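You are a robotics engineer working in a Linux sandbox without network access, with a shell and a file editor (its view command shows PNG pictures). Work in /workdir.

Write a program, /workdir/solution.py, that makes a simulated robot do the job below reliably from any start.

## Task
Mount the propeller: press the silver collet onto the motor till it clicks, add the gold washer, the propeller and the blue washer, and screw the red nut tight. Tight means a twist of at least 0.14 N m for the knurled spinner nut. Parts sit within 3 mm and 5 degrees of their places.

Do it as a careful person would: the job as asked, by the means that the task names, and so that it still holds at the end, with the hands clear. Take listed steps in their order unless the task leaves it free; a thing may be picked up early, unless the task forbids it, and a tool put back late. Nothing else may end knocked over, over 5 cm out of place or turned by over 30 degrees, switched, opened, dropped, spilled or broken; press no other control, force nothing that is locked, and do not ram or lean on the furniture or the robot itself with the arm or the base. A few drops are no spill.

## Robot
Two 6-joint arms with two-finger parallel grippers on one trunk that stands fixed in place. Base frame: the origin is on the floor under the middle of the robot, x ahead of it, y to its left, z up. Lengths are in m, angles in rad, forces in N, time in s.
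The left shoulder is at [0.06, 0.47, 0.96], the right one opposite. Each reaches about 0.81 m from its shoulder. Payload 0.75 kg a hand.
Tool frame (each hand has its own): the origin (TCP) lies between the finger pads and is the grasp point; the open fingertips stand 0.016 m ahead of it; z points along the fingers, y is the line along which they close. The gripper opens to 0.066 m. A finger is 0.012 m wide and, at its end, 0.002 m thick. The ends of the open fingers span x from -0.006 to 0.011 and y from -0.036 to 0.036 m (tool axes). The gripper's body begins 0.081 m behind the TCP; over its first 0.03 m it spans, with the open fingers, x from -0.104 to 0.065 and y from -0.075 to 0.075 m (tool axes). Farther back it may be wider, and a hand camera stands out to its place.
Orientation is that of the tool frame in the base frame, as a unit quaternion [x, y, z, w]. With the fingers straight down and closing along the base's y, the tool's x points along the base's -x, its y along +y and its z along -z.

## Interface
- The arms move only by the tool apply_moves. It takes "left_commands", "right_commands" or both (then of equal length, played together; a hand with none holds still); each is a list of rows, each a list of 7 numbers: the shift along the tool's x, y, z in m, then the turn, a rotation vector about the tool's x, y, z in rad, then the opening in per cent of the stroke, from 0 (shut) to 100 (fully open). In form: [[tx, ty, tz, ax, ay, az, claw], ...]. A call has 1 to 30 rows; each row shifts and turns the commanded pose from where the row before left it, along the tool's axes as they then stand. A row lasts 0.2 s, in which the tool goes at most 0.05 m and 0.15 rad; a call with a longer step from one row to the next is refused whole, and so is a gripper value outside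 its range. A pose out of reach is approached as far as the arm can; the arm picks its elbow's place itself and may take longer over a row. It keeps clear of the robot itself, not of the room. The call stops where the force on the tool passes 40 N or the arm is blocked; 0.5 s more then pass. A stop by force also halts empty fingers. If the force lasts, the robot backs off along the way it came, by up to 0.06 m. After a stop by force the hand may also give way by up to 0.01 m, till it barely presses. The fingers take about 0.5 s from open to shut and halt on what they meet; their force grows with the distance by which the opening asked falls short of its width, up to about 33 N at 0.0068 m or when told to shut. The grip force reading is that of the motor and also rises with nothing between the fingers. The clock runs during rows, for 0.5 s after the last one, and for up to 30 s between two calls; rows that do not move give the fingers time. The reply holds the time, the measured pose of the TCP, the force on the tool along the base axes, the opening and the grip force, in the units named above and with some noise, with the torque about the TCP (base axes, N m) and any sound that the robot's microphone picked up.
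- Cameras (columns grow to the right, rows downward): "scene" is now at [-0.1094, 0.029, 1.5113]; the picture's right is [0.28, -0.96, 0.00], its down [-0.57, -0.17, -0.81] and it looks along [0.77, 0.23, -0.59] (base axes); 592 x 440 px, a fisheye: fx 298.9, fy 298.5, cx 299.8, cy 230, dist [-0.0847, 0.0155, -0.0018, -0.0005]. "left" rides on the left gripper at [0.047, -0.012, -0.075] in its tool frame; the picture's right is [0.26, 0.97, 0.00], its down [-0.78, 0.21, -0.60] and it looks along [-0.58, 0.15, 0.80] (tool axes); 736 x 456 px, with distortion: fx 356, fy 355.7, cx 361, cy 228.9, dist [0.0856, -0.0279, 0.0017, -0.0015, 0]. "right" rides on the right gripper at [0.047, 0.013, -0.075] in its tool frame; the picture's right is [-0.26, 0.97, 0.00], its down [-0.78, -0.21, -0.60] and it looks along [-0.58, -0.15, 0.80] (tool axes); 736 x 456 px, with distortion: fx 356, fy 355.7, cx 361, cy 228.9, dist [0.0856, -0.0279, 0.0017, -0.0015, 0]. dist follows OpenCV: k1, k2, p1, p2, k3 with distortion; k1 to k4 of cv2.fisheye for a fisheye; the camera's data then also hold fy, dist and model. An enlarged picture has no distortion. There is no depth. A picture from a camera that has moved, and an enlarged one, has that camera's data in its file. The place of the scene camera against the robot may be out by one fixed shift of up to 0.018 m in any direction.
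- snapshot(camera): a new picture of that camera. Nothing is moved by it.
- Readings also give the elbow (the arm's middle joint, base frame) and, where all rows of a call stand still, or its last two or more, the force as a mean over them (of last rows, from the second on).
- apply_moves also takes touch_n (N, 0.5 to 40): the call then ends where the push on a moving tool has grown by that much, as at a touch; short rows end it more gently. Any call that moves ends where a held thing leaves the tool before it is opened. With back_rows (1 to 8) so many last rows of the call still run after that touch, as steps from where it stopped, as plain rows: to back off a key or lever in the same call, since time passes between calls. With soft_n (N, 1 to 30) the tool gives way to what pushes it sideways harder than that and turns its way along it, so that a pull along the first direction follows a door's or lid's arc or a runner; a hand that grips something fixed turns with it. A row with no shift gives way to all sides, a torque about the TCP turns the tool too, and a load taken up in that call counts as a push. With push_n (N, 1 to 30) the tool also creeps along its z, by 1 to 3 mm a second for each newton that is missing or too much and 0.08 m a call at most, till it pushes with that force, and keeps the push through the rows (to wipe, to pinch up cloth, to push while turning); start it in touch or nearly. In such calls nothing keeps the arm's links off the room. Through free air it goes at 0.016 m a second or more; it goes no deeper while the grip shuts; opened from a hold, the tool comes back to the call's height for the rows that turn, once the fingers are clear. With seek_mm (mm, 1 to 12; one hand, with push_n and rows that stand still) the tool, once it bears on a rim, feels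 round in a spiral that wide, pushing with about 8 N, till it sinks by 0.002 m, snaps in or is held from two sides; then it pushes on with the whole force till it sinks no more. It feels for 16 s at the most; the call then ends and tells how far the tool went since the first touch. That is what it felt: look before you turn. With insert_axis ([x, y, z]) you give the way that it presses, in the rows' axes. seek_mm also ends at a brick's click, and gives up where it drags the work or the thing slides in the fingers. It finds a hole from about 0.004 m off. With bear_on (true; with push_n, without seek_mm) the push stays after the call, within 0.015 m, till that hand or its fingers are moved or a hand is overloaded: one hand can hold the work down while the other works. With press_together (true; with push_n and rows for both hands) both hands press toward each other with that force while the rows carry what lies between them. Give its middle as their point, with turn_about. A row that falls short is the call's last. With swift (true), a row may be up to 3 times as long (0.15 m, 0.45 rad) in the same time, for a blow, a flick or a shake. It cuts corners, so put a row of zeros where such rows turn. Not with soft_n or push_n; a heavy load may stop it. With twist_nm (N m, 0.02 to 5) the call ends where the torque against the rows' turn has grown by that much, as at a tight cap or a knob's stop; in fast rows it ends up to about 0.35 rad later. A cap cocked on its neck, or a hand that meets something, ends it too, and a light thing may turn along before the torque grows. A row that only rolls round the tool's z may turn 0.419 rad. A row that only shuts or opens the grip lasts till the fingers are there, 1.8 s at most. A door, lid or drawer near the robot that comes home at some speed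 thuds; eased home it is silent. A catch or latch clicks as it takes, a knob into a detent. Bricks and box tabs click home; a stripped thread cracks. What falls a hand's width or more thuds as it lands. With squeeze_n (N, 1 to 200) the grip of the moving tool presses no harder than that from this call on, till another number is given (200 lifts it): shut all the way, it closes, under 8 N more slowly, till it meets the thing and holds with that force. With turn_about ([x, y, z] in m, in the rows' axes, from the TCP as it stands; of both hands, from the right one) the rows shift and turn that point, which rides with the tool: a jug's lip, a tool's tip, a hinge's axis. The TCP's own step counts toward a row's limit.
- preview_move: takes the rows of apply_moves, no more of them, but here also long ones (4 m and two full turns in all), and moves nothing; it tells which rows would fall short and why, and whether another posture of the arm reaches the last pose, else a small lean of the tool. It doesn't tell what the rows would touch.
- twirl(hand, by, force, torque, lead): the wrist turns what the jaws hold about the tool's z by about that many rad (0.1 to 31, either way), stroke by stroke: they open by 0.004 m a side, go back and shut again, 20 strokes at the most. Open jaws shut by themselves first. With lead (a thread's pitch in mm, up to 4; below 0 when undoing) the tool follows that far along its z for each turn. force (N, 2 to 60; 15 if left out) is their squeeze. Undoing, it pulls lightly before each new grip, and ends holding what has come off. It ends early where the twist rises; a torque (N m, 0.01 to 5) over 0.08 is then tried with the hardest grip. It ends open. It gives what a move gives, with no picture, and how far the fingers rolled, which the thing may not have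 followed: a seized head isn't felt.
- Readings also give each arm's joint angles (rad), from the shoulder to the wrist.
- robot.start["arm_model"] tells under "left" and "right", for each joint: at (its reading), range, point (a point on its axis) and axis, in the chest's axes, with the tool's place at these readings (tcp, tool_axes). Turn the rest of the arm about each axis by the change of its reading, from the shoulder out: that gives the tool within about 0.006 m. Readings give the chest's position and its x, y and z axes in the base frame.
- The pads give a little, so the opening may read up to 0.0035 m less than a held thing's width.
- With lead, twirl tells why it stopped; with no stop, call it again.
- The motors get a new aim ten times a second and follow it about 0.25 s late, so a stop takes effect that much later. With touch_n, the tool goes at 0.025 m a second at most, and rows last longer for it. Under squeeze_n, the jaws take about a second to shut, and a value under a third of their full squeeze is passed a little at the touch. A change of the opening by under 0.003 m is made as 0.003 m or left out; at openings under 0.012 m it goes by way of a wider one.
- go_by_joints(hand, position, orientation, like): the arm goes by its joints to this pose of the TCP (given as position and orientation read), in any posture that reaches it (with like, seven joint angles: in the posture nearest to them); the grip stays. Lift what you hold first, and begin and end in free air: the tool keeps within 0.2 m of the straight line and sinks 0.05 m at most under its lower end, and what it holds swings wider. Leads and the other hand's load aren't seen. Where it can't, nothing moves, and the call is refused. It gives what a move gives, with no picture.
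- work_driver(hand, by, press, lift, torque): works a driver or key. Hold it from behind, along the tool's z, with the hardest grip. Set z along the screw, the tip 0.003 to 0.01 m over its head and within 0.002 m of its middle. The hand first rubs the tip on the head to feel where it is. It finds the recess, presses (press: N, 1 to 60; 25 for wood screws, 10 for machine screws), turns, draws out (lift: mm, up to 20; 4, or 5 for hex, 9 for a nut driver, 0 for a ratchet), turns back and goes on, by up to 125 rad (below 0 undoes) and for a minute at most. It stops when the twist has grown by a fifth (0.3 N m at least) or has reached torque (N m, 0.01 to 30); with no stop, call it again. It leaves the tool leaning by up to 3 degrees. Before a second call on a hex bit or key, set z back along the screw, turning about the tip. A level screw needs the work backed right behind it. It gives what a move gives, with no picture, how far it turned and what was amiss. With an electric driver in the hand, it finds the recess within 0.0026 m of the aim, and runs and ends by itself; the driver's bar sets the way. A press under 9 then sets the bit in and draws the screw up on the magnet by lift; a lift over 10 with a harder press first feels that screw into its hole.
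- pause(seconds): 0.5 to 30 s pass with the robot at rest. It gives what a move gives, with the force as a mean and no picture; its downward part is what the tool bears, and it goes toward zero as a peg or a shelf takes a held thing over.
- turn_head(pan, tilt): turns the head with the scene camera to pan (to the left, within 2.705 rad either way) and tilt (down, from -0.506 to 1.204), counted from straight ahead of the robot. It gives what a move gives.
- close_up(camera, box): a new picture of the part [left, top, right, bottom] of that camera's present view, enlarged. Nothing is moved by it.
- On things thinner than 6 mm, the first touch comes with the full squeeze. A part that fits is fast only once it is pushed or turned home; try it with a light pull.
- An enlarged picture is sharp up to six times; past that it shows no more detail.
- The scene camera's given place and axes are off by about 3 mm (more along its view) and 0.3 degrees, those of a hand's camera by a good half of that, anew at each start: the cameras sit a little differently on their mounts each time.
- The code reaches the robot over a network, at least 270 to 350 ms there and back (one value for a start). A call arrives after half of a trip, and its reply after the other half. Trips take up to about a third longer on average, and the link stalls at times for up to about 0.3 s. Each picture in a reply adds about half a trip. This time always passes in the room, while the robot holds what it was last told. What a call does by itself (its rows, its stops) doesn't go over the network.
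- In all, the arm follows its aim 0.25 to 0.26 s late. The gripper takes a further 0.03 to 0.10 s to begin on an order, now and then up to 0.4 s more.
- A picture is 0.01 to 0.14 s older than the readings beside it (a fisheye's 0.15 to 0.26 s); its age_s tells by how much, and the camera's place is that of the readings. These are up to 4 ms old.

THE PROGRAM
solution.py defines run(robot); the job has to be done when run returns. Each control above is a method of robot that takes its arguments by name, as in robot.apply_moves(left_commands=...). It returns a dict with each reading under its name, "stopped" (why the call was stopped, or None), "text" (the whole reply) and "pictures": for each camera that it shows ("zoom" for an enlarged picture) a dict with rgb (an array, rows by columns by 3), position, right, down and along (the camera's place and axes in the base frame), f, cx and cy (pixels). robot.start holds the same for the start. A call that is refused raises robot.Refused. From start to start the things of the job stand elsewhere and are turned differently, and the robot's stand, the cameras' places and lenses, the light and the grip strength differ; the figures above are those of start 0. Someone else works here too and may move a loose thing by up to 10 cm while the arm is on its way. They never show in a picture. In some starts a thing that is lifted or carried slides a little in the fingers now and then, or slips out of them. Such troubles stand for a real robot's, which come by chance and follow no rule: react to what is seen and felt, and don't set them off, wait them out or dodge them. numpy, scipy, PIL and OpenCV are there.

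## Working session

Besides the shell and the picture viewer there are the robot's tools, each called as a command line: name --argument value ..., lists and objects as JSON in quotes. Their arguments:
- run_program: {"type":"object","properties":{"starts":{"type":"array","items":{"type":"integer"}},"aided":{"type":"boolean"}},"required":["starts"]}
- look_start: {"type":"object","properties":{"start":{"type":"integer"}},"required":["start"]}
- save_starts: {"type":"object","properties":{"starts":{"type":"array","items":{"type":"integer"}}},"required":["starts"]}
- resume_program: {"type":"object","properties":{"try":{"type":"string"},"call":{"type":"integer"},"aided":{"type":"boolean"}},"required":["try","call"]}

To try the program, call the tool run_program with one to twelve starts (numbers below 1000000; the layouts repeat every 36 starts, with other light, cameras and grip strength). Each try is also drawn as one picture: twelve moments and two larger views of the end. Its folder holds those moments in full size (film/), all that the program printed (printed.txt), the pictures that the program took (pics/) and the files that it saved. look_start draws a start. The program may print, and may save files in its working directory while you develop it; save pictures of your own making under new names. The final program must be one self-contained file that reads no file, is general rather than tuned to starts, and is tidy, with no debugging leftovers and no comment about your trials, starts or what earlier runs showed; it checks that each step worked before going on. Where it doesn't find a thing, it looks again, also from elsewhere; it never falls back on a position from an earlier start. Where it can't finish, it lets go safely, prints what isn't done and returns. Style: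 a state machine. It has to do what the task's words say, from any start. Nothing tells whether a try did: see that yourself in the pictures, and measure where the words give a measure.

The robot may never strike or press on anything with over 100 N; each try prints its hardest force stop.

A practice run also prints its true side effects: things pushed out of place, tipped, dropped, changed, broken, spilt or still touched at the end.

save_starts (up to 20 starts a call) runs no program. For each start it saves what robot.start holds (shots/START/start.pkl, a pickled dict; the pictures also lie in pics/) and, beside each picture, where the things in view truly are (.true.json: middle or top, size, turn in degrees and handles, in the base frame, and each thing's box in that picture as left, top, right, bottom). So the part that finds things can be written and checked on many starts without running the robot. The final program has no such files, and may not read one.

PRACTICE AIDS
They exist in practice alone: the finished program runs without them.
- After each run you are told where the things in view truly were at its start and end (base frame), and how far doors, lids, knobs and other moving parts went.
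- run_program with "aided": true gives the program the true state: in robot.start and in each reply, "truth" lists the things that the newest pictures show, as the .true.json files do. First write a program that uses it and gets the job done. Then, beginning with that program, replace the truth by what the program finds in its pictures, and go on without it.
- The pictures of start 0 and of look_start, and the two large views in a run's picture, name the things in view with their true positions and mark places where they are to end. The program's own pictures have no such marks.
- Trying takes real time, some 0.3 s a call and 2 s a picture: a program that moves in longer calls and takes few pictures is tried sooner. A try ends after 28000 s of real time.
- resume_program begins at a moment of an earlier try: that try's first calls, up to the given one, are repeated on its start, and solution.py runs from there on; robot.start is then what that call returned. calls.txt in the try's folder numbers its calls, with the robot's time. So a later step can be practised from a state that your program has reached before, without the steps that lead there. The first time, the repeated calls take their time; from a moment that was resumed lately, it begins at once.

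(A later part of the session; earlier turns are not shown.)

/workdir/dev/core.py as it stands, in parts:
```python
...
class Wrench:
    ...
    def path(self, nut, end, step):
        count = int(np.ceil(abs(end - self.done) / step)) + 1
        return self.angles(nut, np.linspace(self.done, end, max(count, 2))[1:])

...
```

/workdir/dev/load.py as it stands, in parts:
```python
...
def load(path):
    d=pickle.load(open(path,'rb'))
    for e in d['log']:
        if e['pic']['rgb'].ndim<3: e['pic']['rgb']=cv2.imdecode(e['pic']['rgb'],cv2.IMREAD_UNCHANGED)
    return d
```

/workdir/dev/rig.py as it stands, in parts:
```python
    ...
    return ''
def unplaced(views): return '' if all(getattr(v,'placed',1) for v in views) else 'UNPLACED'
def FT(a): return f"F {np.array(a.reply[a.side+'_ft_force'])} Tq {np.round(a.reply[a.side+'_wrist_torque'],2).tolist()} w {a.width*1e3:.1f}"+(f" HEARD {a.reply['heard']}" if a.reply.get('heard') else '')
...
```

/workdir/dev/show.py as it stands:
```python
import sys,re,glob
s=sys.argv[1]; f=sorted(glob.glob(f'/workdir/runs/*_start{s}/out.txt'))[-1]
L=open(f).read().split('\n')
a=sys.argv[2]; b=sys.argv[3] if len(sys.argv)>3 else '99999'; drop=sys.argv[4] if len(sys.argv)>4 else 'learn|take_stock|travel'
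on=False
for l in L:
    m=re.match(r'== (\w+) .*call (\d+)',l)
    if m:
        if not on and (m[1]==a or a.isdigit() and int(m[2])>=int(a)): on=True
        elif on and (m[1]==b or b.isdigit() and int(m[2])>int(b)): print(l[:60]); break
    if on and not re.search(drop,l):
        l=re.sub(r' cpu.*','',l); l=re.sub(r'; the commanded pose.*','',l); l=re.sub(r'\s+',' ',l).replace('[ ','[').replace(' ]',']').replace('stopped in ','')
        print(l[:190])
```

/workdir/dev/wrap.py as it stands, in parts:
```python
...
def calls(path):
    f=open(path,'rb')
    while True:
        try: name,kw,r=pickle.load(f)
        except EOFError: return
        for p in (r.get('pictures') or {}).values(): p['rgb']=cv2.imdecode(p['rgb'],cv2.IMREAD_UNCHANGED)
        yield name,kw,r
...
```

```bash
cd /workdir; for s in 144 147 151 152 154; do echo "#### $s"; awk '/^== SEAT red/{on=1} /^== CHECK red/{if(on){exit}} on' runs/019_start$s/out.txt | grep -v 'learn\|travel' | sed 's/ cpu.*//; s/; the commanded.*//; s/stopped in //; s/  */ /g; s/\[ /[/g; s/ \]/]/g' | cut -c1-170; done; cat src/25_hand.py
```

```text
#### 144
== SEAT red nut call 209 clock 542
 [210] glide x1 left [0.9 0.4 3.1 0.1 -0.3 0.] F [9.1 8.2 1.] Tq [-0.15, 0.05, 0.11] w 29.2 | held [-1. -0.4 154.9] tilt 0.3
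 [210] settle x0 left [0.9 0.4 2.1 0.1 -0.3 0.] F [9.1 8.2 1.] Tq [-0.15, 0.05, 0.11] w 29.2 | held [-1. -0.4 154.9] tilt 0.3
 [211] seek 19s F [-6.4 -8.4 8.2] Tq [0.08, 0.12, 0.12] w 29.2 | held [0.8 0.2 144.9] tilt 3.4
== ENGAGE red nut call 211 clock 566
 [214] push 6 F [7.4 4.1 -3.7] Tq [-0.28, 0.14, 0.15] w 29.2 | held [0.6 -0.5 144.9] tilt 0.6
 [215] push 0 F [-1.1 -0.5 -1.3] Tq [0.14, 0.03, 0.02] w 29.2 | held [0.4 -0.7 145.1] tilt 0.6
== RELEASE red nut call 215 clock 572
 [216] grip 42 F [-0.5 -0.2 -0.5] Tq [0.07, -0.03, -0.08] w 42.2 ff 0.0
#### 147
== SEAT red nut call 235 clock 584
 [236] glide x1 left [-1.2 -0.5 0.5 -0.3 -0.2 0.1] F [0.6 0.4 1.1] Tq [0.1, 0.02, -0.08] w 28.2 | held [1.1 0.6 157.4] tilt 0.4
 [236] settle x0 left [-1.1 -0.5 -0.5 -0.3 -0.2 -0.] F [0.6 0.4 1.1] Tq [0.1, 0.02, -0.08] w 28.2 | held [1.1 0.6 157.4] tilt 0.4
 [237] seek 18s F [16.9 -13.7 4.] Tq [-0.13, -0.24, -0.03] w 28.2 | held [1.5 1. 147.3] tilt 2.4
== ENGAGE red nut call 237 clock 608
 [240] push 6 F [-0.3 0.5 -3.1] Tq [0.04, 0.02, -0.08] w 28.2 | held [3. -0.1 152.1] tilt 1.4
 [241] push 0 F [0.5 -0.8 0.] Tq [0.01, -0.1, 0.07] w 28.2 | held [2.9 -1.1 153.1] tilt 1.5
 [242] glide x1 left [-0.2 -0.8 5.1 -0.6 -0.4 0.] F [0.5 -0.4 -2.6] Tq [-0.03, -0.09, 0.11] w 28.2 | held [3. -0.2 156.8] tilt 0.8
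== ALIGN red nut call 242 clock 616
 in_fingers red nut: 444.6 155.0 187.0 tilt 1.3@-53 sup 0.34 cov 1.00 col 0.90 moved(tool) [0.3 0. -0.2 -0.2 -0.6 -0.2] T[451 155 187 t1 y134.0] f021
== SEAT red nut call 246 clock 619
 [247] glide x1 left [-0.9 -0.4 2.9 -0.2 -0.4 0.] F [0.6 0.7 1.6] Tq [0.07, 0.07, -0.11] w 28.2 | held [0.8 0.4 155.1] tilt 0.4
 [247] settle x0 left [-0.9 -0.4 1.9 -0.2 -0.4 -0.] F [0.6 0.7 1.6] Tq [0.07, 0.07, -0.11] w 28.2 | held [0.8 0.4 155.1] tilt 0.4
 [248] seek 18s F [-9.2 6.5 9.3] Tq [0.02, -0.03, -0.01] w 28.2 | held [2.7 0.5 146.9] tilt 1.3
== ENGAGE red nut call 248 clock 642
 [251] push 6 F [-0.6 0.4 -3.4] Tq [-0.04, 0.07, -0.07] w 28.2 | held [2.9 0.3 150.2] tilt 1.1
 [252] push 0 F [0.4 -0.1 -1.3] Tq [-0.03, -0.07, 0.08] w 28.2 | held [3.2 -0.2 151.8] tilt 1.4
 [253] glide x1 left [-0.1 -0.6 4.9 -0.7 -0.4 -0.1] F [0.3 0.3 -3.3] Tq [-0.03, -0.07, 0.09] w 28.2 | held [3.3 0.6 156.9] tilt 0.5
== ALIGN red nut call 253 clock 650
 in_fingers red nut: 445.2 155.0 187.6 tilt 1.4@-56 sup 0.34 cov 1.00 col 0.97 moved(tool) [0.5 0. -0.1 -0. -0.8 -0.] T[451 155 187 t1 y134.0] f022
== SEAT red nut call 257 clock 653
 [258] glide x1 left [-0.3 -0.4 2.1 -0.2 -0.2 -0.1] F [1.1 -0.7 1.6] Tq [0.04, 0.05, -0.1] w 28.2 | held [0.3 0.4 155.9] tilt 0.3
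 [258] settle x0 left [-0.3 -0.4 1.1 -0.2 -0.2 -0.] F [1.1 -0.7 1.6] Tq [0.04, 0.05, -0.1] w 28.2 | held [0.3 0.4 155.9] tilt 0.3
 [259] seek 18s F [-2.9 2. 7.8] Tq [0.07, -0.06, 0.02] w 28.2 | held [2.9 -0.2 147.2] tilt 1.9
== ENGAGE red nut call 259 clock 676
== RELEASE red nut call 261 clock 679
 [262] grip 42 F [-0.5 0.6 -0.3] Tq [-0.02, 0.06, 0.01] w 42.2 ff 0.2
#### 151
== SEAT red nut call 249 clock 608
 [250] glide x1 left [-0.9 0.3 1.1 -0.2 0.1 0.] F [-0.1 -0.4 2.1] Tq [0.09, 0.09, -0.12] w 28.3 | held [0.9 -0.2 156.9] tilt 0.2
 [250] settle x0 left [-0.9 0.3 0.1 -0.2 0.1 0.] F [-0.1 -0.4 2.1] Tq [0.09, 0.09, -0.12] w 28.3 | held [0.9 -0.2 156.9] tilt 0.2
 [251] seek 18s F [-9.9 4.1 8.9] Tq [0.0, -0.13, 0.08] w 28.3 | held [2.8 -1. 146.6] tilt 1.4
== ENGAGE red nut call 251 clock 630
 [254] push 6 F [0.9 -1. -2.4] Tq [-0.03, 0.06, -0.08] w 28.3 | held [4.1 -1.3 152.9] tilt 1.7
 [255] push 0 F [-1.6 0.1 -0.6] Tq [0.0, -0.11, 0.1] w 28.3 | held [3.5 -1.6 153.6] tilt 1.8
 [256] glide x1 left [0. -0.9 3.2 -0.4 -0.3 -0.1] F [1. -0.7 -3.2] Tq [-0.05, -0.04, 0.09] w 28.3 | held [3.4 -0.6 158.7] tilt 1.3
== ALIGN red nut call 256 clock 639
 in_fingers red nut: 451.6 157.1 188.9 tilt 1.1@-44 sup 0.32 cov 1.00 col 0.86 moved(tool) [-0.2 0. -0.2 0.1 -0.8 0.1] T[452 155 188 t1 y112.0] f026
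== SEAT red nut call 260 clock 642
 [261] glide x1 left [-1. -1.2 3.8 -0.3 -0.4 -0.2] F [0.7 1. 1.4] Tq [-0.05, 0.1, -0.04] w 28.3 | held [0.9 1.3 154.1] tilt 0.5
 [262] settle x1 left [-0.2 -0.4 3.4 -0.3 -0.3 0.1] F [0. 0.1 -0.3] Tq [-0.01, 0.03, 0.0] w 28.3 | held [0.1 0.5 153.5] tilt 0.5
 [263] seek 18s F [6.8 -4.5 4.9] Tq [-0.18, -0.22, -0.01] w 28.3 | held [2.3 -0. 146.6] tilt 0.5
== ENGAGE red nut call 263 clock 667
 [266] push 6 F [1. -0.1 -2.5] Tq [0.01, 0.07, -0.1] w 28.3 | held [4.5 -0.9 153.4] tilt 1.2
 [267] push 0 F [0.2 0.1 -0.6] Tq [-0.05, -0.06, 0.08] w 28.3 | held [4.7 -1.6 154.5] tilt 1.5
 [268] glide x1 left [-0.4 -0.3 3.7 -0.5 -0.3 0.1] F [1.2 -1.2 -3.2] Tq [-0.04, -0.07, 0.06] w 28.3 | held [5. -1.2 158.2] tilt 1.0
== ALIGN red nut call 268 clock 675
 in_fingers red nut: 452.2 158.1 187.9 tilt 1.1@-44 sup 0.32 cov 1.00 col 0.91 moved(tool) [0.1 -0.1 -0.4 0. -0.7 0.] T[453 156 187 t1 y103.0] f027
== SEAT red nut call 272 clock 678
 [273] glide x1 left [0.1 -0.7 2.2 -0.2 -0.3 0.3] F [0.3 -0.2 1.6] Tq [0.03, 0.07, -0.09] w 28.3 | held [-0.3 0.7 155.8] tilt 0.4
 [273] settle x0 left [0.2 -0.7 1.2 -0.2 -0.3 -0.] F [0.3 -0.2 1.6] Tq [0.03, 0.07, -0.09] w 28.3 | held [-0.3 0.7 155.8] tilt 0.4
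 [274] seek 18s F [2.1 -4.3 4.2] Tq [-0.06, 0.01, -0.09] w 28.3 | held [2.1 -0.1 146.4] tilt 1.4
== ENGAGE red nut call 274 clock 702
== RELEASE red nut call 276 clock 704
 [277] grip 42 F [-2.5 1.1 -1.4] Tq [-0.01, -0.03, 0.11] w 42.3 ff 0.0
#### 152
== SEAT red nut call 388 clock 1011
 [389] glide x1 left [2.7 -1.6 5.9 -0.5 -0.4 0.7] F [0.3 0.2 2.7] Tq [0.09, 0.08, -0.09] w 28.9 | held [-3. 1.7 152.] tilt 0.6
 [393] settle x4 left [1.2 0.6 2.7 0.6 0.4 0.1] F [-2.2 0.4 1.] Tq [0.03, -0.1, 0.06] w 28.9 | held [-1.1 -0.7 154.4] tilt 0.7
 [394] STOP row 2 (left hand): it sank and bears again, or is held from two sides
 [394] seek 16s F [2.9 -6. -2.6] Tq [0.0, -0.01, -0.01] w 28.9 | held [1.7 -0.3 146.9] tilt 1.9
== ENGAGE red nut call 394 clock 1037
 [397] push 6 F [9. -8.4 -7.8] Tq [0.12, -0.03, -0.09] w 28.9 | held [0.7 -0.5 147.] tilt 0.9
 [398] push 0 F [-0.9 1.2 -0.4] Tq [0.01, 0.08, -0.07] w 28.9 | held [0.8 -0.3 146.9] tilt 1.0
== RELEASE red nut call 398 clock 1046
 [399] grip 42 F [2. -1.5 -0.4] Tq [-0.03, 0.04, -0.04] w 41.9 ff 0.0
#### 154
== SEAT red nut call 225 clock 604
 [226] glide x1 left [0.4 -0.1 1.2 0. -0.4 -0.] F [-1.6 0.5 0.8] Tq [-0.03, 0.07, -0.02] w 28.9 | held [-0.5 0.1 156.7] tilt 0.4
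 [226] settle x0 left [0.4 -0.1 0.2 0. -0.4 -0.] F [-1.6 0.5 0.8] Tq [-0.03, 0.07, -0.02] w 28.9 | held [-0.5 0.1 156.7] tilt 0.4
 [227] seek 18s F [-15.2 3.4 10.8] Tq [-0.04, 0.01, -0.01] w 28.3 | held [-1. -0.6 145.7] tilt 0.8
== ENGAGE red nut call 227 clock 627
 [230] push 6 F [-2.2 0.9 -6.3] Tq [0.01, 0.12, -0.03] w 28.3 | held [-1.6 -0.7 146.2] tilt 0.3
 [231] push 0 F [-0.7 1.1 -0.8] Tq [-0.16, -0.19, 0.05] w 28.3 | held [-1.7 -0.5 146.] tilt 0.2
== RELEASE red nut call 231 clock 634
 [232] grip 42 F [0.4 0.4 -1.] Tq [-0.03, -0.07, 0.02] w 42.2 ff 0.1


# ---------------------------------------------------------------- the shape of a hand

# The hand's body as boxes in the tool frame: the lowest and the highest corner of each.
BODY = np.array([
    [(-28, -48, -80), (28, 48, -40)], [(-39, -76, -104), (18, 76, -78)],
    [(18, -25, -112), (65, 25, -73)], [(-103, -22, -139), (-39, 22, -91)],
    [(-117, -22, -139), (-103, 22, -112)], [(-40, -45, -160), (40, 45, -104)],
    [(-35, -35, -235), (35, 35, -160)]], np.float32) * MM
BODY_CORNERS = np.vstack([grid(*box.T) for box in BODY])
FINGERTIPS = grid([0.5 * MM, 6.5 * MM], [-0.5, 0.5], [16 * MM])
PINCH = np.array([3.0, 0.0, 10.5]) * MM


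def finger_gap(points, shut, opened):
    """Distance of points in the tool frame from the fingers, between these two openings."""
    x, y, back = points[..., 0], np.abs(points[..., 1]), 16 * MM - points[..., 2]
    return np.max([-back, back - 60 * MM, 0.92 * (0.5 * MM - 0.41 * back - x),
                   x - 6.5 * MM - 0.22 * back, shut / 2 - 1.1 * MM + 0.1 * back - y,
                   0.92 * (y - opened / 2 - 1 * MM - 0.42 * back)], 0)


def body_gap(points):
    """Distance of points in the tool frame from the hand's body."""
    x, y, z = np.moveaxis(points, -1, 0)
    gap = np.inf
    for low, high in BODY:
        outside = [np.maximum(low[k] - c, c - high[k]) for k, c in enumerate((x, y, z))]
        gap = np.minimum(gap, np.maximum(np.maximum(outside[0], outside[1]), outside[2]))
    return gap


def in_frames(poses, points):
    """The points as seen from each of a stack of poses."""
    return np.float32(points - poses[..., None, :3, 3]) @ np.float32(poses[..., :3, :3])
```

```bash
cd /workdir; cat dev/wrap.py | head -70; cat > dev/t50.py <<'E'
import pickle,sys,numpy as np
np.set_printoptions(precision=1,suppress=True,linewidth=200)
for s,cs in ((144,[212,213]),(145,[274,275]),(147,[238,239,249,250,260,261]),(151,[252,253,264,265,275,276]),(152,[395,396]),(154,[228,229])):
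    C=pickle.load(open(f'runs/019_start{s}/calls.pkl','rb'))
    for c in cs:
        e=C[c-1]
        if s==144 and c==212: print(type(e), [type(x) for x in e] if not isinstance(e,dict) else e.keys())
E
python3 dev/t50.py
```

```text
"""logging proxy round the robot"""
import pickle,cv2,numpy as np,contextlib,sys,os,traceback,time
class Proxy:
    def __init__(s,robot):
        s._r=robot; s.Refused=robot.Refused; s.start=robot.start; s._f=open('calls.pkl','wb'); s.n=0; s._put('start',{},robot.start); s.last=robot.start; s.clock=0
    def _put(s,name,kw,r):
        r=dict(r)
        if r.get('pictures'): r['pictures']={k:dict(p,rgb=cv2.imencode('.png',p['rgb'])[1]) for k,p in r['pictures'].items()}
        pickle.dump((name,kw,r),s._f); s._f.flush()
    def __getattr__(s,name):
        def call(**kw):
            s.n+=1
            try: r=getattr(s._r,name)(**kw)
            except s.Refused as e: s._put(name,kw,{'refused':str(e)}); print('REFUSED',name,e); raise
            s._put(name,kw,r); s.last=r; s.clock=r.get('clock',s.clock)
            if r.get('stopped'): print(f'   [{s.n}] STOP',r['stopped'])
            return r
        return call
def calls(path):
    f=open(path,'rb')
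    while True:
        try: name,kw,r=pickle.load(f)
        except EOFError: return
        for p in (r.get('pictures') or {}).values(): p['rgb']=cv2.imdecode(p['rgb'],cv2.IMREAD_UNCHANGED)
        yield name,kw,r
def launch(robot,main):
    cv2.setNumThreads(1)
    with open('out.txt','w',buffering=1) as f, contextlib.redirect_stdout(f):
        try: main(Proxy(robot))
        except Exception: traceback.print_exc(file=f); raiseTraceback (most recent call last):
  File "/workdir/dev/t50.py", line 6, in <module>
    e=C[c-1]
      ~^^^^^
IndexError: tuple index out of range
```

```bash
cd /workdir; cat > dev/cl.py <<'E'
import pickle,glob
def load(s,run=None):
    f=open(sorted(glob.glob(f'/workdir/runs/{run or "*"}_start{s}/calls.pkl'))[-1],'rb'); out=[]
    while True:
        try: n,k,r=pickle.load(f)
        except EOFError: return out
        r.pop('pictures',None); out.append((n,k,r))
def truth(r,name):
    T=r.get('truth'); T=T['things'] if isinstance(T,dict) else T
    return next((t for t in T or [] if name in t['name']),None)
E
cat > dev/t50.py <<'E'
import sys; sys.path.insert(0,'dev')
import pickle,sys,numpy as np,cl
from scipy.spatial.transform import Rotation as R
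np.set_printoptions(precision=1,suppress=True,linewidth=200)
for s,cs in ((144,[212,213,214]),(145,[274,275,276]),(147,[238,239,240,249,250,260,261]),(151,[252,253,264,265,275,276]),(152,[395,396,397]),(154,[228,229,230])):
    C=cl.load(s)
    for c in cs:
        n,k,r=C[c]; p=C[c-1][2]
        side=k.get('hand') or ('left' if 'left_commands' in k else 'right')
        d=(R.from_quat(r[side+'_orientation'])*R.from_quat(p[side+'_orientation']).inv()).as_rotvec()*57.3
        print(s,c,n,len(k.get(side+'_commands',[])),'turn',d,'dz',round((r[side+'_position'][2]-p[side+'_position'][2])*1e3,1),'F',np.array(r[side+'_ft_force']),np.round(r[side+'_wrist_torque'],2).tolist(),r.get('heard',''),(r.get('stopped') or '')[:40])
E
python3 dev/t50.py
```

```text
144 212 go_by_joints 0 turn [0. 0. 0.] dz 0.1 F [-3.1 -3.6  0.7] [0.18, -0.1, -0.11]  
144 213 apply_moves 3 turn [-3.1  0.3 -0.1] dz 0.8 F [-7.3 -7.6 -1.1] [0.25, -0.11, -0.1]  
144 214 apply_moves 5 turn [-0.1 -0.1 -0. ] dz -0.2 F [ 7.4  4.1 -3.7] [-0.28, 0.14, 0.15]  
145 274 go_by_joints 0 turn [0. 0. 0.] dz -0.1 F [1.8 2.5 1.9] [0.14, 0.03, 0.06]  
145 275 apply_moves 3 turn [-4.4  2.   0.3] dz 0.5 F [ -8.7 -10.2  -0.6] [0.29, 0.0, -0.02]  
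145 276 apply_moves 5 turn [ 0.9 -0.7 -0.2] dz 9.4 F [ 2.   2.8 -1.8] [-0.15, 0.07, 0.05]  
147 238 go_by_joints 0 turn [ 0.2 -0.1  0.2] dz 0.1 F [ 6.7 -5.6 -2.9] [-0.11, 0.19, -0.19]  
147 239 apply_moves 3 turn [ 1.2  0.9 -0.1] dz 0.6 F [ 1.5 -1.6 -0.5] [-0.22, -0.14, 0.03]  
147 240 apply_moves 5 turn [-0.5 -0.4  0.2] dz 4.8 F [-0.3  0.5 -3.1] [0.04, 0.02, -0.08]  
147 249 go_by_joints 0 turn [ 0.2  0.  -0.1] dz 0.3 F [-3.1  0.7  2.8] [-0.17, -0.1, 0.03]  
147 250 apply_moves 3 turn [0.3 0.1 0.4] dz 0.0 F [-0.8  0.5  5.2] [-0.26, 0.04, -0.13]  
147 260 go_by_joints 0 turn [0.1 0.  0. ] dz 0.1 F [0.  0.  1.8] [-0.05, 0.02, -0.03]  
147 261 apply_moves 3 turn [0.8 0.5 0.3] dz 0.6 F [ 2.7 -2.7  0.6] [-0.22, -0.15, -0.01]  
151 252 go_by_joints 0 turn [ 0.2 -0.1 -0.1] dz 0.2 F [-0.4  1.5  1.8] [-0.12, -0.05, -0.09]  
151 253 apply_moves 3 turn [0.5 0.3 0.3] dz 0.2 F [ 0.5 -1.4  1.1] [-0.21, -0.21, 0.12]  
151 264 go_by_joints 0 turn [ 0.  -0.   0.1] dz 0.0 F [ 1.1 -1.1 -0.1] [-0.17, -0.06, 0.03]  
151 265 apply_moves 3 turn [-0.1  0.1  0.1] dz 0.0 F [ 5.9 -2.4  4.5] [-0.02, -0.09, -0.11]  
151 275 go_by_joints 0 turn [ 0.1 -0.1 -0. ] dz 0.1 F [ 1.6 -1.  -0.2] [-0.11, 0.0, -0.06]  
151 276 apply_moves 3 turn [0.6 0.5 0.1] dz 0.2 F [ 0.2 -1.4  1.9] [-0.1, -0.23, 0.11]  
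152 395 go_by_joints 0 turn [0.1 0.1 0.1] dz -0.1 F [ 1.1 -2.9  0.4] [-0.03, 0.09, -0.08]  
152 396 apply_moves 19 turn [  2.4   0.2 -63.2] dz 0.5 F [-7.6  5.2 -0.3] [-0.07, 0.03, 0.14]  
152 397 apply_moves 5 turn [ 0.4 -0.4 -0. ] dz 0.1 F [ 9.  -8.4 -7.8] [0.12, -0.03, -0.09]  
154 228 go_by_joints 0 turn [ 0.1  0.1 -0.1] dz 0.3 F [-1.7  1.5  3.1] [-0.08, -0.22, 0.07]  
154 229 apply_moves 3 turn [ 0.4 -0.1 -0.1] dz 0.0 F [-11.4   5.7   3.6] [-0.21, -0.04, -0.01]  
154 230 apply_moves 5 turn [ 0.   0.2 -0.2] dz 0.3 F [-2.2  0.9 -6.3] [0.01, 0.12, -0.03]  
```

```bash
cd /workdir; for s in 144 147 151 152 154; do echo "#### $s"; awk '/^== REACH/{on=1} on' runs/019_start$s/out.txt | grep 'turn \|wrench\|^== [RST]\|on_axis\|STOP' | sed 's/ cpu.*//; s/; the commanded.*//; s/stopped in //; s/  */ /g; s/\[ /[/g; s/ \]/]/g; s/on_axis red nut.*off seat/seen/; s/ red nut call/ /; s/Tq \[[^,]*,[^,]*, /Tz [/; s/T\[[0-9]* [-0-9]* /T[/; s/UNPLACED//; s/(.* hand): the//' | cut -c1-110 | awk '/turn/{n++; if(!t && n%3) next} /TIGHTEN/{t=1} {print}' | head -42; done
```

```text
#### 144
== REACH  220 clock 586
 seen [0.3 -0.1 8.1] T[165 t0 y-96.0] f021
 wrench left sweep 125 lean 40
== SCREW  227 clock 601
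 [237] turn 125/125 off [0.9 0.6 -1.] F [-7.5 3.1 -0.7] Tz [0.14] w 28.9 T[164 t0 y-90.0]
 [249] turn 125/125 off [0.8 -0.6 -0.9] F [-4.1 1.4 -0.3] Tz [0.0] w 28.9 T[163 t0 y-93.0]
 seen [0.2 -0.1 5.6] T[162 t0 y-92.0] f022
== SCREW  254 clock 684
 [264] turn 125/125 off [1.6 -0.2 -0.9] F [-0.8 0. 3.3] Tz [0.05] w 28.9 T[161 t0 y-93.0]
 [276] turn 125/125 off [1.1 0. -0.7] F [-5.9 2.4 0.2] Tz [0.12] w 28.9 T[160 t0 y-90.0]
 seen [0. -0.1 2.8] T[160 t0 y-90.0] f023
== SCREW  281 clock 765
 [291] turn 125/125 off [0.5 -0.9 -0.2] F [-6.6 1.1 0.3] Tz [0.12] w 28.9 T[159 t0 y-91.0]
 seen [0.2 -0.1 0.9] T[158 t0 y26.0] f024
== TIGHTEN  304 clock 834
 [307] turn 124/125 off [1. -0.4 -1.1] F [-5.7 2.4 -0.7] Tz [0.37] w 28.5 T[158 t0 y-90.0]
== RECOVER  309 clock 851
 seen [0.4 -0. 0.8] T[158 t0 y-89.0] f025
== REACH  314 clock 864
 seen [0.1 -0.1 0.5] T[158 t0 y-89.0] f026
 wrench left sweep 125 lean 40
== SCREW  321 clock 879
== TIGHTEN  321 clock 879
 [323] STOP row 4  torque grew by the amount asked
 [323] turn 7/125 off [-0.1 -0.8 1.5] F [-3.5 6.2 0.6] Tz [-0.16] w 28.5 T[158 t0 y-92.0]
 [328] STOP row 5  torque grew by the amount asked
 [328] turn 7/125 off [-0.8 -0.9 -0.1] F [-3.4 5. -2.2] Tz [0.01] w 28.1 T[158 t0 y-93.0]
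 seen [0.4 -0.1 0.7] T[157 t0 y-93.0] f027
#### 147
== REACH  266 clock 694
 seen [0.1 -0.1 8.5] T[165 t0 y135.0] f024
 wrench left sweep 320 lean 0
== SCREW  272 clock 706
 seen [0.5 0.1 7.3] T[164 t0 y-143.0] f025
== SCREW  287 clock 760
 [290] turn 319/320 off [0.1 1.3 -1.4] F [6.3 -5.7 2.6] Tz [0.05] w 28.6 T[163 t0 y-94.0]
 seen [0.6 0.1 5.1] T[162 t0 y-52.0] f026
== SCREW  302 clock 814
 [311] turn 320/320 off [0.8 1.2 0.2] F [4.1 -4.2 0.5] Tz [0.03] w 29.4 T[160 t0 y37.0]
 seen [0.7 0.2 3.1] T[160 t0 y37.0] f027
== SCREW  317 clock 868
 seen [0.4 0. 0.9] T[158 t0 y178.0] f028
== TIGHTEN  332 clock 922
 [335] STOP row 22  torque grew by the amount asked
 [335] turn 164/320 off [-2. 4.6 1.] F [0.1 1.2 1.4] Tz [-0.21] w 29.0 T[157 t0 y173.0]
 [341] STOP row 9  held thing left the tool
 [341] turn 124/320 off [21.8 18.5 0.4] F [1.6 -1.6 0.6] Tz [-0.02] w 0.0 T[158 t0 y-97.0]
 [347] STOP row 10  torque grew by the amount asked
 [347] turn 123/320 off [23.8 0.1 -0.6] F [6.6 -4.5 -0.3] Tz [0.05] w 9.0 T[157 t0 y173.0]
 [353] STOP row 8  held thing left the tool
 [353] turn 120/320 off [21.7 18.1 0.6] F [0.5 -0.6 -0.6] Tz [0.03] w 0.0 T[158 t0 y-104.0]
 seen [0.3 0.1 1.2] T[158 t0 y-145.0] f029
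== SCREW  359 clock 1014
== TIGHTEN  359 clock 1014
 [361] STOP row 30  held thing left the tool
 [361] turn 94/320 off [19. 17.2 0.2] F [4.4 -2.4 1.4] Tz [-0.01] w 0.0 T[158 t0 y175.0]
 [366] STOP row 11  torque grew by the amount asked
 [366] turn 27/320 off [1.3 4.8 -0.3] F [3.7 -1.4 4.8] Tz [-0.05] w 28.2 T[157 t0 y173.0]
 [371] STOP row 11  torque grew by the amount asked
 [371] turn 27/320 off [1.7 4.3 -0.5] F [2.9 -4.1 6.8] Tz [0.05] w 28.2 T[157 t0 y173.0]
 seen [0.3 0.1 0.7] T[157 t0 y173.0] f030
#### 151
== REACH  281 clock 718
 seen [0.6 0.2 8.7] T[165 t0 y104.0] f029
 wrench left sweep 320 lean 0
== SCREW  287 clock 730
 seen [0.7 0.3 8.] T[164 t0 y-175.0] f030
== SCREW  302 clock 784
 [305] turn 320/320 off [0.9 0.9 -1.9] F [7.1 -5.2 -0.3] Tz [0.01] w 28.7 T[163 t0 y-127.0]
 seen [0.7 0.3 5.7] T[162 t0 y-85.0] f031
== SCREW  317 clock 838
 [326] turn 320/320 off [1.1 0.2 0.3] F [0.6 -0.3 0.] Tz [0.03] w 28.7 T[160 t0 y-2.0]
 seen [0.6 0.1 3.7] T[160 t0 y-2.0] f032
== SCREW  332 clock 892
 seen [0.8 0.3 1.3] T[158 t0 y86.0] f033
== SCREW  347 clock 946
== TIGHTEN  347 clock 946
 [350] STOP row 21  torque grew by the amount asked
 [350] turn 162/320 off [2.7 -0.6 0.1] F [4.2 -1.9 4.] Tz [-0.09] w 28.7 T[157 t0 y34.0]
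 [355] STOP row 23  held thing left the tool
 [355] turn 72/320 off [16. 18.2 -0.2] F [3.8 -2.5 2.8] Tz [0.0] w 0.0 T[157 t0 y35.0]
 [361] STOP row 10  force on the tool passed its limit at 44 N (the readings are from after the stop)
 [361] turn 124/320 off [25.2 -1.7 2.3] F [2.5 -2.9 0.4] Tz [0.03] w 0.0 T[158 t0 y37.0]
== RECOVER  364 clock 1005
 seen [0.5 0.2 1.] T[158 t0 y37.0] f034
== REACH  368 clock 1016
 seen [0.8 0.3 1.4] T[158 t0 y37.0] f035
 wrench left sweep 320 lean 0
== SCREW  375 clock 1030
== TIGHTEN  375 clock 1030
 [377] STOP row 30  held thing left the tool
 [377] turn 95/320 off [17.8 18.5 -0.] F [4.5 -3.6 4.] Tz [0.01] w 0.0 T[158 t0 y106.0]
 [383] STOP row 4  torque grew by the amount asked
 [383] turn 103/320 off [1.3 0.2 -0.9] F [5.5 -3.3 6.9] Tz [-0.17] w 28.3 T[157 t0 y34.0]
 [389] STOP row 18  force on the tool passed its limit at 49 N (the readings are from after the stop)
 [389] turn 153/320 off [21.5 -11.6 2.] F [6.9 -3.5 -3.2] Tz [-0.03] w 0.0 T[158 t0 y37.0]
== RECOVER  392 clock 1088
 seen [0.5 0.2 1.1] T[158 t0 y37.0] f036
== REACH  397 clock 1101
 seen [0.9 0.3 1.4] T[158 t0 y37.0] f037
 wrench left sweep 320 lean 0
== SCREW  404 clock 1114
== TIGHTEN  404 clock 1114
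 [406] STOP row 6  torque grew by the amount asked
#### 152
== REACH  403 clock 1059
 seen [-0.2 0.1 9.2] T[165 t0 y173.0] f041
 wrench left sweep 145 lean 20
== SCREW  409 clock 1073
 [419] turn 144/145 off [2.9 2.3 0.4] F [-6.3 7.3 0.5] Tz [0.09] w 29.4 T[163 t0 y102.0]
 seen [-0.2 -0.1 6.5] T[162 t0 y175.0] f042
== SCREW  432 clock 1150
 [434] turn 145/145 off [1.8 1.5 0.6] F [-5.4 6.1 -0.4] Tz [0.07] w 28.7 T[162 t0 y36.0]
 [446] turn 145/145 off [1.4 1. 0.2] F [-6.6 7.3 -0.4] Tz [0.1] w 29.8 T[160 t0 y-40.0]
 seen [-0.2 0.1 4.3] T[160 t0 y176.0] f043
== SCREW  455 clock 1227
 [461] turn 144/145 off [2.2 1.4 -0.2] F [-5.2 6.5 0.2] Tz [0.07] w 28.8 T[159 t0 y-111.0]
 [473] turn 144/145 off [2.7 2.2 -0.8] F [-6.8 8.6 -0.1] Tz [0.19] w 29.5 T[158 t0 y-133.0]
 seen [-0.1 0.2 1.8] T[158 t0 y-133.0] f044
== SCREW  478 clock 1304
 seen [-0.1 -0.1 1.8] T[158 t0 y-134.0] f045
== TIGHTEN  489 clock 1336
 [492] turn 143/145 off [1.2 0.5 -0.9] F [-6.5 7.3 -1.1] Tz [0.38] w 28.6 T[158 t0 y-138.0]
 [497] turn 143/145 off [0.6 0. -0.5] F [-8. 8. -0.3] Tz [0.42] w 28.6 T[158 t0 y-138.0]
 [502] turn 143/145 off [0.4 -0.3 -0.4] F [-5.9 7. 0.] Tz [0.4] w 28.6 T[158 t0 y-138.0]
 [507] turn 143/145 off [0.1 -1. -0.5] F [-4.5 4.6 -0.6] Tz [0.39] w 28.6 T[158 t0 y-138.0]
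 [511] STOP row 16  torque grew by the amount asked
 [511] turn 43/145 off [-7.3 5. -0.3] F [-3.2 4.5 0.5] Tz [-0.1] w 27.8 T[158 t0 y-138.0]
 [517] turn 143/145 off [1.1 0.3 -0.9] F [-8.3 6.8 -0.2] Tz [0.47] w 28.6 T[158 t0 y-138.0]
 seen [-0.4 0. 2.] T[157 t0 y-138.0] f046
== SCREW  522 clock 1464
 [524] turn 144/145 off [-0.4 -0.6 -0.6] F [-5.1 5.3 0.] Tz [0.22] w 29.0 T[157 t0 y-138.0]
 [528] turn 144/145 off [-0.3 -0.9 0.1] F [-5.2 6. -0.4] Tz [0.18] w 29.0 T[157 t0 y-138.0]
 [532] turn 144/145 off [1. 0.5 -0.3] F [-5.2 5.5 0.5] Tz [0.2] w 29.2 T[158 t0 y-138.0]
 seen [-0.4 0.1 2.] T[157 t0 y-138.0] f047
== TIGHTEN  537 clock 1510
 [540] STOP row 6  torque grew by the amount asked
 [540] turn 112/145 off [1.2 1.3 -1.9] F [3.1 -1.6 6.1] Tz [-0.13] w 28.3 T[157 t0 y-138.0]
 [546] STOP row 7  torque grew by the amount asked
 [546] turn 113/145 off [1.1 0.2 -1.7] F [3. -2.8 5.9] Tz [-0.17] w 28.6 T[157 t0 y-138.0]
 seen [0.2 0. 1.4] T[157 t0 y-138.0] f048
#### 154
== REACH  236 clock 647
 seen [0.3 -0.1 9.] T[165 t0 y115.0] f023
 wrench left sweep 320 lean 0
== SCREW  242 clock 660
 seen [0.5 0. 6.4] T[163 t0 y-159.0] f024
== SCREW  257 clock 715
 [260] turn 320/320 off [-0.5 -1. -0.3] F [2. -1. -0.6] Tz [0.03] w 28.7 T[162 t0 y-111.0]
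 seen [0.2 -0.1 4.2] T[161 t0 y-70.0] f025
== SCREW  272 clock 770
 [281] turn 320/320 off [-1.4 -0.5 -0.1] F [0.2 0. -1.1] Tz [0.02] w 29.4 T[158 t0 y20.0]
 seen [0.1 -0.2 2.] T[158 t0 y20.0] f026
== SCREW  287 clock 824
 seen [0.3 -0.2 1.2] T[158 t0 y136.0] f027
== TIGHTEN  296 clock 853
 [298] STOP row 12  torque grew by the amount asked
 [298] turn 28/320 off [-0.6 1.2 0.] F [-1.7 1. 0.1] Tz [-0.15] w 28.6 T[157 t0 y124.0]
 [304] STOP row 4  torque grew by the amount asked
 [304] turn 105/320 off [-13. -8.8 -0.1] F [-3. 1.2 5.8] Tz [-0.06] w 23.2 T[157 t0 y124.0]
 seen [0.5 0.4 1.1] T[157 t0 y124.0] f028
```

```bash
cd /workdir; cat dev/t41.py; sed -n 1,75p src/38_search.py; sed -n 1,125p src/50_kinematics.py | grep -n "def room" -A14
```

```text
from t35 import *
import types
R=pickle.load(open('tri.pkl','rb'))
def job(s):
    V=vis(s); j=Job.__new__(Job); j.motor=V['motor']; j.mounted={}; j.failures=[]; j.leads={}; j.nut=None; j.loose={}; j.block=None
    j.arms=[]
    for m,side in zip(V['models'],('left','right')):
        a=Arm.__new__(Arm); a.model=m; a.side=side; a.shoulder=m.shoulder; a.outward=1 if side=='left' else -1; j.arms.append(a)
    bench=BenchMap(V['tiles']); j.eyes=types.SimpleNamespace(map=bench,wide=types.SimpleNamespace(eye=V['tiles'][0].eye))
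    best={}
    for name,true,pose,sup,col in R[s]:
        if (true is None or true) and sup>best.get(name,0): best[name]=sup; j.loose[SH[name]]=levelled(shifted(pose,max(-headroom(SH[name],pose,j.motor)[0],0)*UP))
    j.block=find_block(bench.top,j.loose[BLUE])
    return j,V
def one(s):
    j,V=job(s); out=[]; t=time.time()
    bl=V['truth'].get('peg block')
    if j.block is None: out.append('NOBLOCK')
    elif bl and norm(j.block[:2,3]+offset(V)[:2]-bl['centre'][:2])>0.008: out.append('BADBLOCK')
    for sh in ORDER:
        if sh is PROPELLER and j.nut_in_the_way():
            j.plan_for(NUT,aside=True); out.append(f'[aside {j.plan.cost:.1f}]')
            if j.plan.relay is not None: j.loose[NUT]=levelled(j.plan.relay)
        j.plan_for(sh); p=j.plan
        if p.arm is None: out.append(f'{sh.name.split()[0][:4]} NONE')
        else:
            tool=p.origin@p.grasp; gap=j.planner.room.clearance(p.arm,p.arm.model.angles(tool[None]),p.grip.width,p.grip.opening)[0]
            out.append(f"{sh.name.split()[0][:4]} {p.cost:.1f}{p.arm.side[0]}{p.grip.lean/DEG:.0f}"+(f"h{p.grip.height*1e3:.0f}s{p.grip.shallow*1e3:.0f}" if sh is COLLET else "")+('R' if p.relay is not None else '')+(f'(gap {gap*1e3:.1f})' if gap<2*MM else ''))
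        del j.loose[sh]; j.mounted[sh]=j.on_motor(SEATS[sh])
    j.mounted.pop(NUT); swept=[(PROPELLER,j.mounted[PROPELLER]@turn) for turn in AROUND[:18:2]]
    w=Wrench.best(j.arms,Room(j.motor,None,swept),j.seat_of(NUT))
    print(s,' | '.join(out),f'| wr {w.arm.side[0]} {w.sweep/DEG:.0f} lean {angle_between(w.grasp[:3,2],-UP)/DEG:.0f}' if w else 'NOWRENCH',f'{time.time()-t:.0f}s',flush=True)
if __name__=='__main__': Pool(2).map(one,[int(x) for x in sys.argv[1:]] or range(36),1)


# ---------------------------------------------------------------- searching for parts

def lying(shape, tilt, height, turns):
    """Poses of the shape with its axis tilted from the upright and its middle at this height."""
    return list(frame(height * UP) @ spin(2, np.array(turns) * DEG) @ spin(1, tilt * DEG) @ frame(-shape.middle))


# The ways in which a thing may rest on the bench, as poses with its middle over the origin.
RESTING = {
    MOTOR: [np.eye(4)],
    COLLET: [np.eye(4), *lying(COLLET, 96, 6 * MM, range(0, 360, 12))],
    GOLD: [np.eye(4), *lying(GOLD, 90, GOLD.radius, range(0, 180, 15))],
    PROPELLER: list(spin(2, np.arange(0, 180, 3) * DEG)),
    BLUE: [np.eye(4)],
    NUT: [np.eye(4), *lying(NUT, 90, NUT.radius, range(0, 360, 12))],
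}
# The same for things that lie partly or wholly on something else.
PROPPED = {
    COLLET: [*lying(COLLET, 84, 9 * MM, range(0, 360, 12)), *lying(COLLET, 109, 10 * MM, range(0, 360, 12))],
    GOLD: lying(GOLD, 22, 11 * MM, range(0, 360, 45)),
    BLUE: [frame(PEG_SEAT * UP)],
    NUT: [*lying(NUT, 104, 15 * MM, range(0, 360, 12)), *lying(NUT, 20, 23 * MM, range(0, 360, 45))],
}
PLATE = np.array([42, 55, 8]) * MM


def lies_down(pose):
    return abs(pose[2, 2]) < 0.5


def turned(pose, turn, point):
    """The pose turned by this rotation vector about the point."""
    return frame(point, rot(turn)) @ frame(-point) @ pose


def search(view, shape, spots, count=4):
    """The likeliest resting poses of the shape over the given spots (x, y), the best first."""
    resting = RESTING[shape] + (PROPPED[shape] if shape in (GOLD, BLUE) else [])
    spots = np.c_[spots, np.full(len(spots), BENCH_Z)]
    blur = 0.4 * shape.radius / view.pixel_size(spots.mean(0))
    tinted = cv2.GaussianBlur(view.colour(shape.colour), (0, 0), blur)
    spots = spots[look_up(view, tinted, apply(resting[-1], [shape.middle]), spots)[:, 0] > 0.15]
    if shape is PROPELLER:
        spots = spots[between_tips(view, spots)]
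    side = 0.2 * (view.eye[2] - BENCH_Z)
    cells, found = np.floor(spots[:, :2] / side) @ (1000, 1), []
    for cell in np.unique(cells):
        group = spots[cells == cell]
        centre = group.mean(0)
        scores = np.array([scan(view, shape, shifted(pose, centre), group - centre) for pose in resting])
        for _ in range(2):
            k, i = np.unravel_index(scores.argmax(), scores.shape)
            found.append((scores[k, i], shifted(resting[k], group[i])))
            scores[:, norm(group - group[i]) < 15 * MM] = 0
    best = []
    for score, pose in sorted(found, key=lambda entry: -entry[0]):
        if score > 0 and all(norm(apply(pose, shape.middle) - apply(p, shape.middle)) > 8 * MM for p in best):
            best.append(pose)
    return best[:count]


def between_tips(view, spots):
    """Which spots have something orange at the distance of a blade's tip."""
    orange = cv2.GaussianBlur(view.colour("orange"), (0, 0), 2)
    tips = look_up(view, orange, ring(116 * MM, 6 * MM, 90), spots)
    return tips.max(1, initial=0) > 0.6


def headroom(shape, pose, motor, shifts=UNMOVED):
    """How high the part, moved by each of the shifts, is over the bench or the stand's plate."""
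    points = apply(pose, shape.skin[0]) - motor[:3, 3]
    points = points[points[:, 2] < points[:, 2].min() + PLATE[2]]
    x, y, z = (np.float32(points[:, k]) + np.float32(shifts[:, k, None]) for k in range(3))
73:    def room(self, angles):
74-        """The joints' slack, as read and in truth."""
75-        return np.minimum(slack(angles), (angles + self.errors[:6] - JOINT_LOW)[..., [2, 4]].min(-1))
76-
77-    def learn(self, angles, camera):
78-        """Take in one more sighting of the camera's true pose."""
79-        self.sightings.append((angles, camera))
80-        readings, seen = (np.array(column) for column in zip(*self.sightings[-40:]))
81-
82-        def misfit(scaled):
83-            cameras = self.camera_with(scaled * self.LOOSE, readings)
84-            turns = rotvec(cameras[:, :3, :3] @ np.swapaxes(seen[:, :3, :3], 1, 2))
85-            gaps = np.c_[cameras[:, :3, 3] - seen[:, :3, 3], turns]
86-            return np.r_[(gaps / self.NOISE).ravel(), scaled]
87-
```

```bash
cd /workdir; python3 dev/show.py 152 250 388 'learn|take_stock|travel|glide|settle x0' | cut -c1-170
```

```text
== SWEEP red nut call 251 clock 650
== INSPECT red nut call 254 clock 664
 tri red nut: 213.8 -93.8 13.9 tilt 104.5@-28 sc 0.44 T[211 -92 14 t104 y89.0] f029
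== CHOOSE red nut call 257 clock 671
 plan red nut cost 0.3 left h 8.0 lean -130 sh 0.0 relay 277.9 184.1 15.0 tilt 90.0@-132
== PICK red nut call 257 clock 671
 fit[pick] red nut: 213.9 -93.8 15.2 tilt 104.4@-28 sup 0.35 cov 1.00 col 0.98 moved [0. -0. 1.3 -0.1 -0.1 -0.] T[211 -92 14 t104 y89.0] f030
 [266] settle x2 left [0.3 0. 1.1 0. -0.2 0.2] F [0.3 -1.2 1.2] Tq [0.06, 0.04, 0.01] w 42.0 
 [269] settle x2 left [-0.8 0.2 -0.5 0. 0. -0.] F [0.8 -4.3 -1.2] Tq [0.11, -0.07, 0.03] w 42.0 
 [270] grip 0 F [0.8 -5.4 -0.2] Tq [0.11, -0.03, 0.02] w 28.6 ff 33.2
== SET_DOWN red nut call 271 clock 715
 in_fingers red nut: 277.1 184.0 51.4 tilt 91.4@-132 sup 0.33 cov 1.00 col 1.00 moved(tool) [0.7 -0.2 2.8 0.2 -1.3 -0.3] T[275 185 52 t90 y-41.0] f031
 [280] push -3 F [1. -0.8 6.4] Tq [-0.05, 0.11, 0.04] w 28.6 
 [281] grip 42 F [-0.4 0.1 -0.9] Tq [0.01, -0.1, 0.11] w 42.5 ff 0.1
== SURVEY red nut call 282 clock 748
== INSPECT red nut call 291 clock 753
 tri red nut: 276.7 181.6 13.8 tilt 103.9@-130 sc 0.29 T[274 183 14 t104 y-8.0] f032
== CHOOSE red nut call 295 clock 772
 plan red nut cost 0.5 right h 8.5 lean -55 sh 0.0 
== PICK red nut call 295 clock 772
 fit[pick] red nut: 275.8 180.8 14.2 tilt 103.8@-130 sup 0.49 cov 1.00 col 0.71 moved [-0.8 -0.9 0.4 -0. 0.1 -0.1] T[274 183 14 t104 y-8.0] 
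 [305] settle x2 left [-0.1 1.2 -0.5 0.1 -0.1 0.1] F [-0.5 -0.3 -2.3] Tq [-0.05, -0.03, -0.02] w 42.0 
 [309] settle x3 left [0. 1. 0.8 -0.1 -0.2 -0.1] F [0.1 3.6 -2.4] Tq [-0.07, 0.03, -0.12] w 42.0 
 [310] grip 0 F [0.2 3.7 -0.9] Tq [0.01, 0.0, 0.0] w 28.6 ff 32.7
 [311] STOP row 7 (right hand): the held thing left the tool
PICK was interrupted: row 7 (right hand): the held thing left the tool
== RECOVER red nut call 311 clock 818
 [312] grip 12 F [-0.9 -6. -0.9] Tq [0.1, -0.01, 0.12] w 12.0 ff 0.1
== CHECK red nut call 314 clock 824
 on_axis red nut: 358.0 4.1 160.9 tilt 1.6@129 sup 0.07 cov 0.49 col 0.00 off seat [0.5 -0.5 4.] T[278 184 14 t104 y-10.0] f033
 on_axis red nut: 358.7 4.3 166.6 tilt 1.6@127 sup 0.17 cov 0.75 col 0.06 off seat [1.1 -0.3 9.8] T[278 184 14 t104 y-10.0] f034
== SURVEY red nut call 322 clock 852
== INSPECT red nut call 332 clock 866
 tri red nut: 280.3 182.4 13.8 tilt 104.0@-127 sc 0.30 T[278 184 14 t104 y-10.0] f035
== CHOOSE red nut call 336 clock 884
 plan red nut cost 2.5 right h 8.5 lean -55 sh 0.0 
== PICK red nut call 336 clock 884
 fit[pick] red nut: 279.3 181.7 14.0 tilt 103.9@-127 sup 0.49 cov 1.00 col 0.71 moved [-1. -0.8 0.2 -0. 0.1 -0.2] T[278 184 14 t104 y-10.0] 
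 [346] grip 0 F [-0.1 -4.4 2.9] Tq [0.08, 0.04, 0.07] w 28.2 ff 33.2
 [347] STOP row 9 (right hand): the held thing left the tool
PICK was interrupted: row 9 (right hand): the held thing left the tool
== RECOVER red nut call 347 clock 926
 [348] grip 12 F [-0.1 1. 0.5] Tq [0.05, -0.05, 0.04] w 12.0 ff 0.0
== CHECK red nut call 350 clock 930
 on_axis red nut: 358.0 4.0 161.3 tilt 1.6@80 sup 0.07 cov 0.50 col 0.00 off seat [0. -0.6 4.4] T[295 183 14 t104 y104.0] f036
== SURVEY red nut call 354 clock 946
== INSPECT red nut call 362 clock 946
 tri red nut: 297.5 181.3 13.8 tilt 104.6@-142 sc 0.41 T[295 183 14 t104 y104.0] f037
== CHOOSE red nut call 365 clock 962
 plan red nut cost 0.7 left h 8.5 lean -55 sh 0.0 
== PICK red nut call 365 clock 962
 fit[pick] red nut: 296.7 180.6 13.9 tilt 104.2@-142 sup 0.46 cov 1.00 col 0.79 moved [-0.8 -0.7 0.1 -0.2 0.3 -0.1] T[295 183 14 t104 y104.0] f038
 [375] settle x5 left [3.6 -2.7 4.1 0.2 -0.7 1.1] F [0.2 0.7 -2.1] Tq [-0.07, 0.01, -0.09] w 42.0 
 [381] settle x5 left [2.4 -0.4 1.2 0.4 -0.2 0.9] F [-1.4 3.2 1.3] Tq [-0.15, 0.05, -0.03] w 42.0 
 [382] grip 0 F [-1.2 1.8 0.4] Tq [0.02, 0.0, 0.05] w 28.9 ff 33.0
== ALIGN red nut call 383 clock 1000
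 in_fingers red nut: 352.2 4.9 182.0 tilt 1.9@-54 sup 0.35 cov 1.00 col 0.90 moved(tool) [-2.4 -0.3 2.4 -0.4 -1.3 -0.6] T[349 6 181 t1 y-122.0] f039
== SEAT red nut call 388 clock 1011
 [393] settle x4 left [1.2 0.6 2.7 0.6 0.4 0.1] F [-2.2 0.4 1.] Tq [0.03, -0.1, 0.06] w 28.9 | held [-1.1 -0.7 154.4] tilt 0.7
 [394] STOP row 2 (left hand): it sank and bears again, or is held from two sides
 [394] seek 16s F [2.9 -6. -2.6] Tq [0.0, -0.01, -0.01] w 28.9 | held [1.7 -0.3 146.9] tilt 1.9
== ENGAGE red nut call 394 clock 1037 cpu 154 rss 328
```

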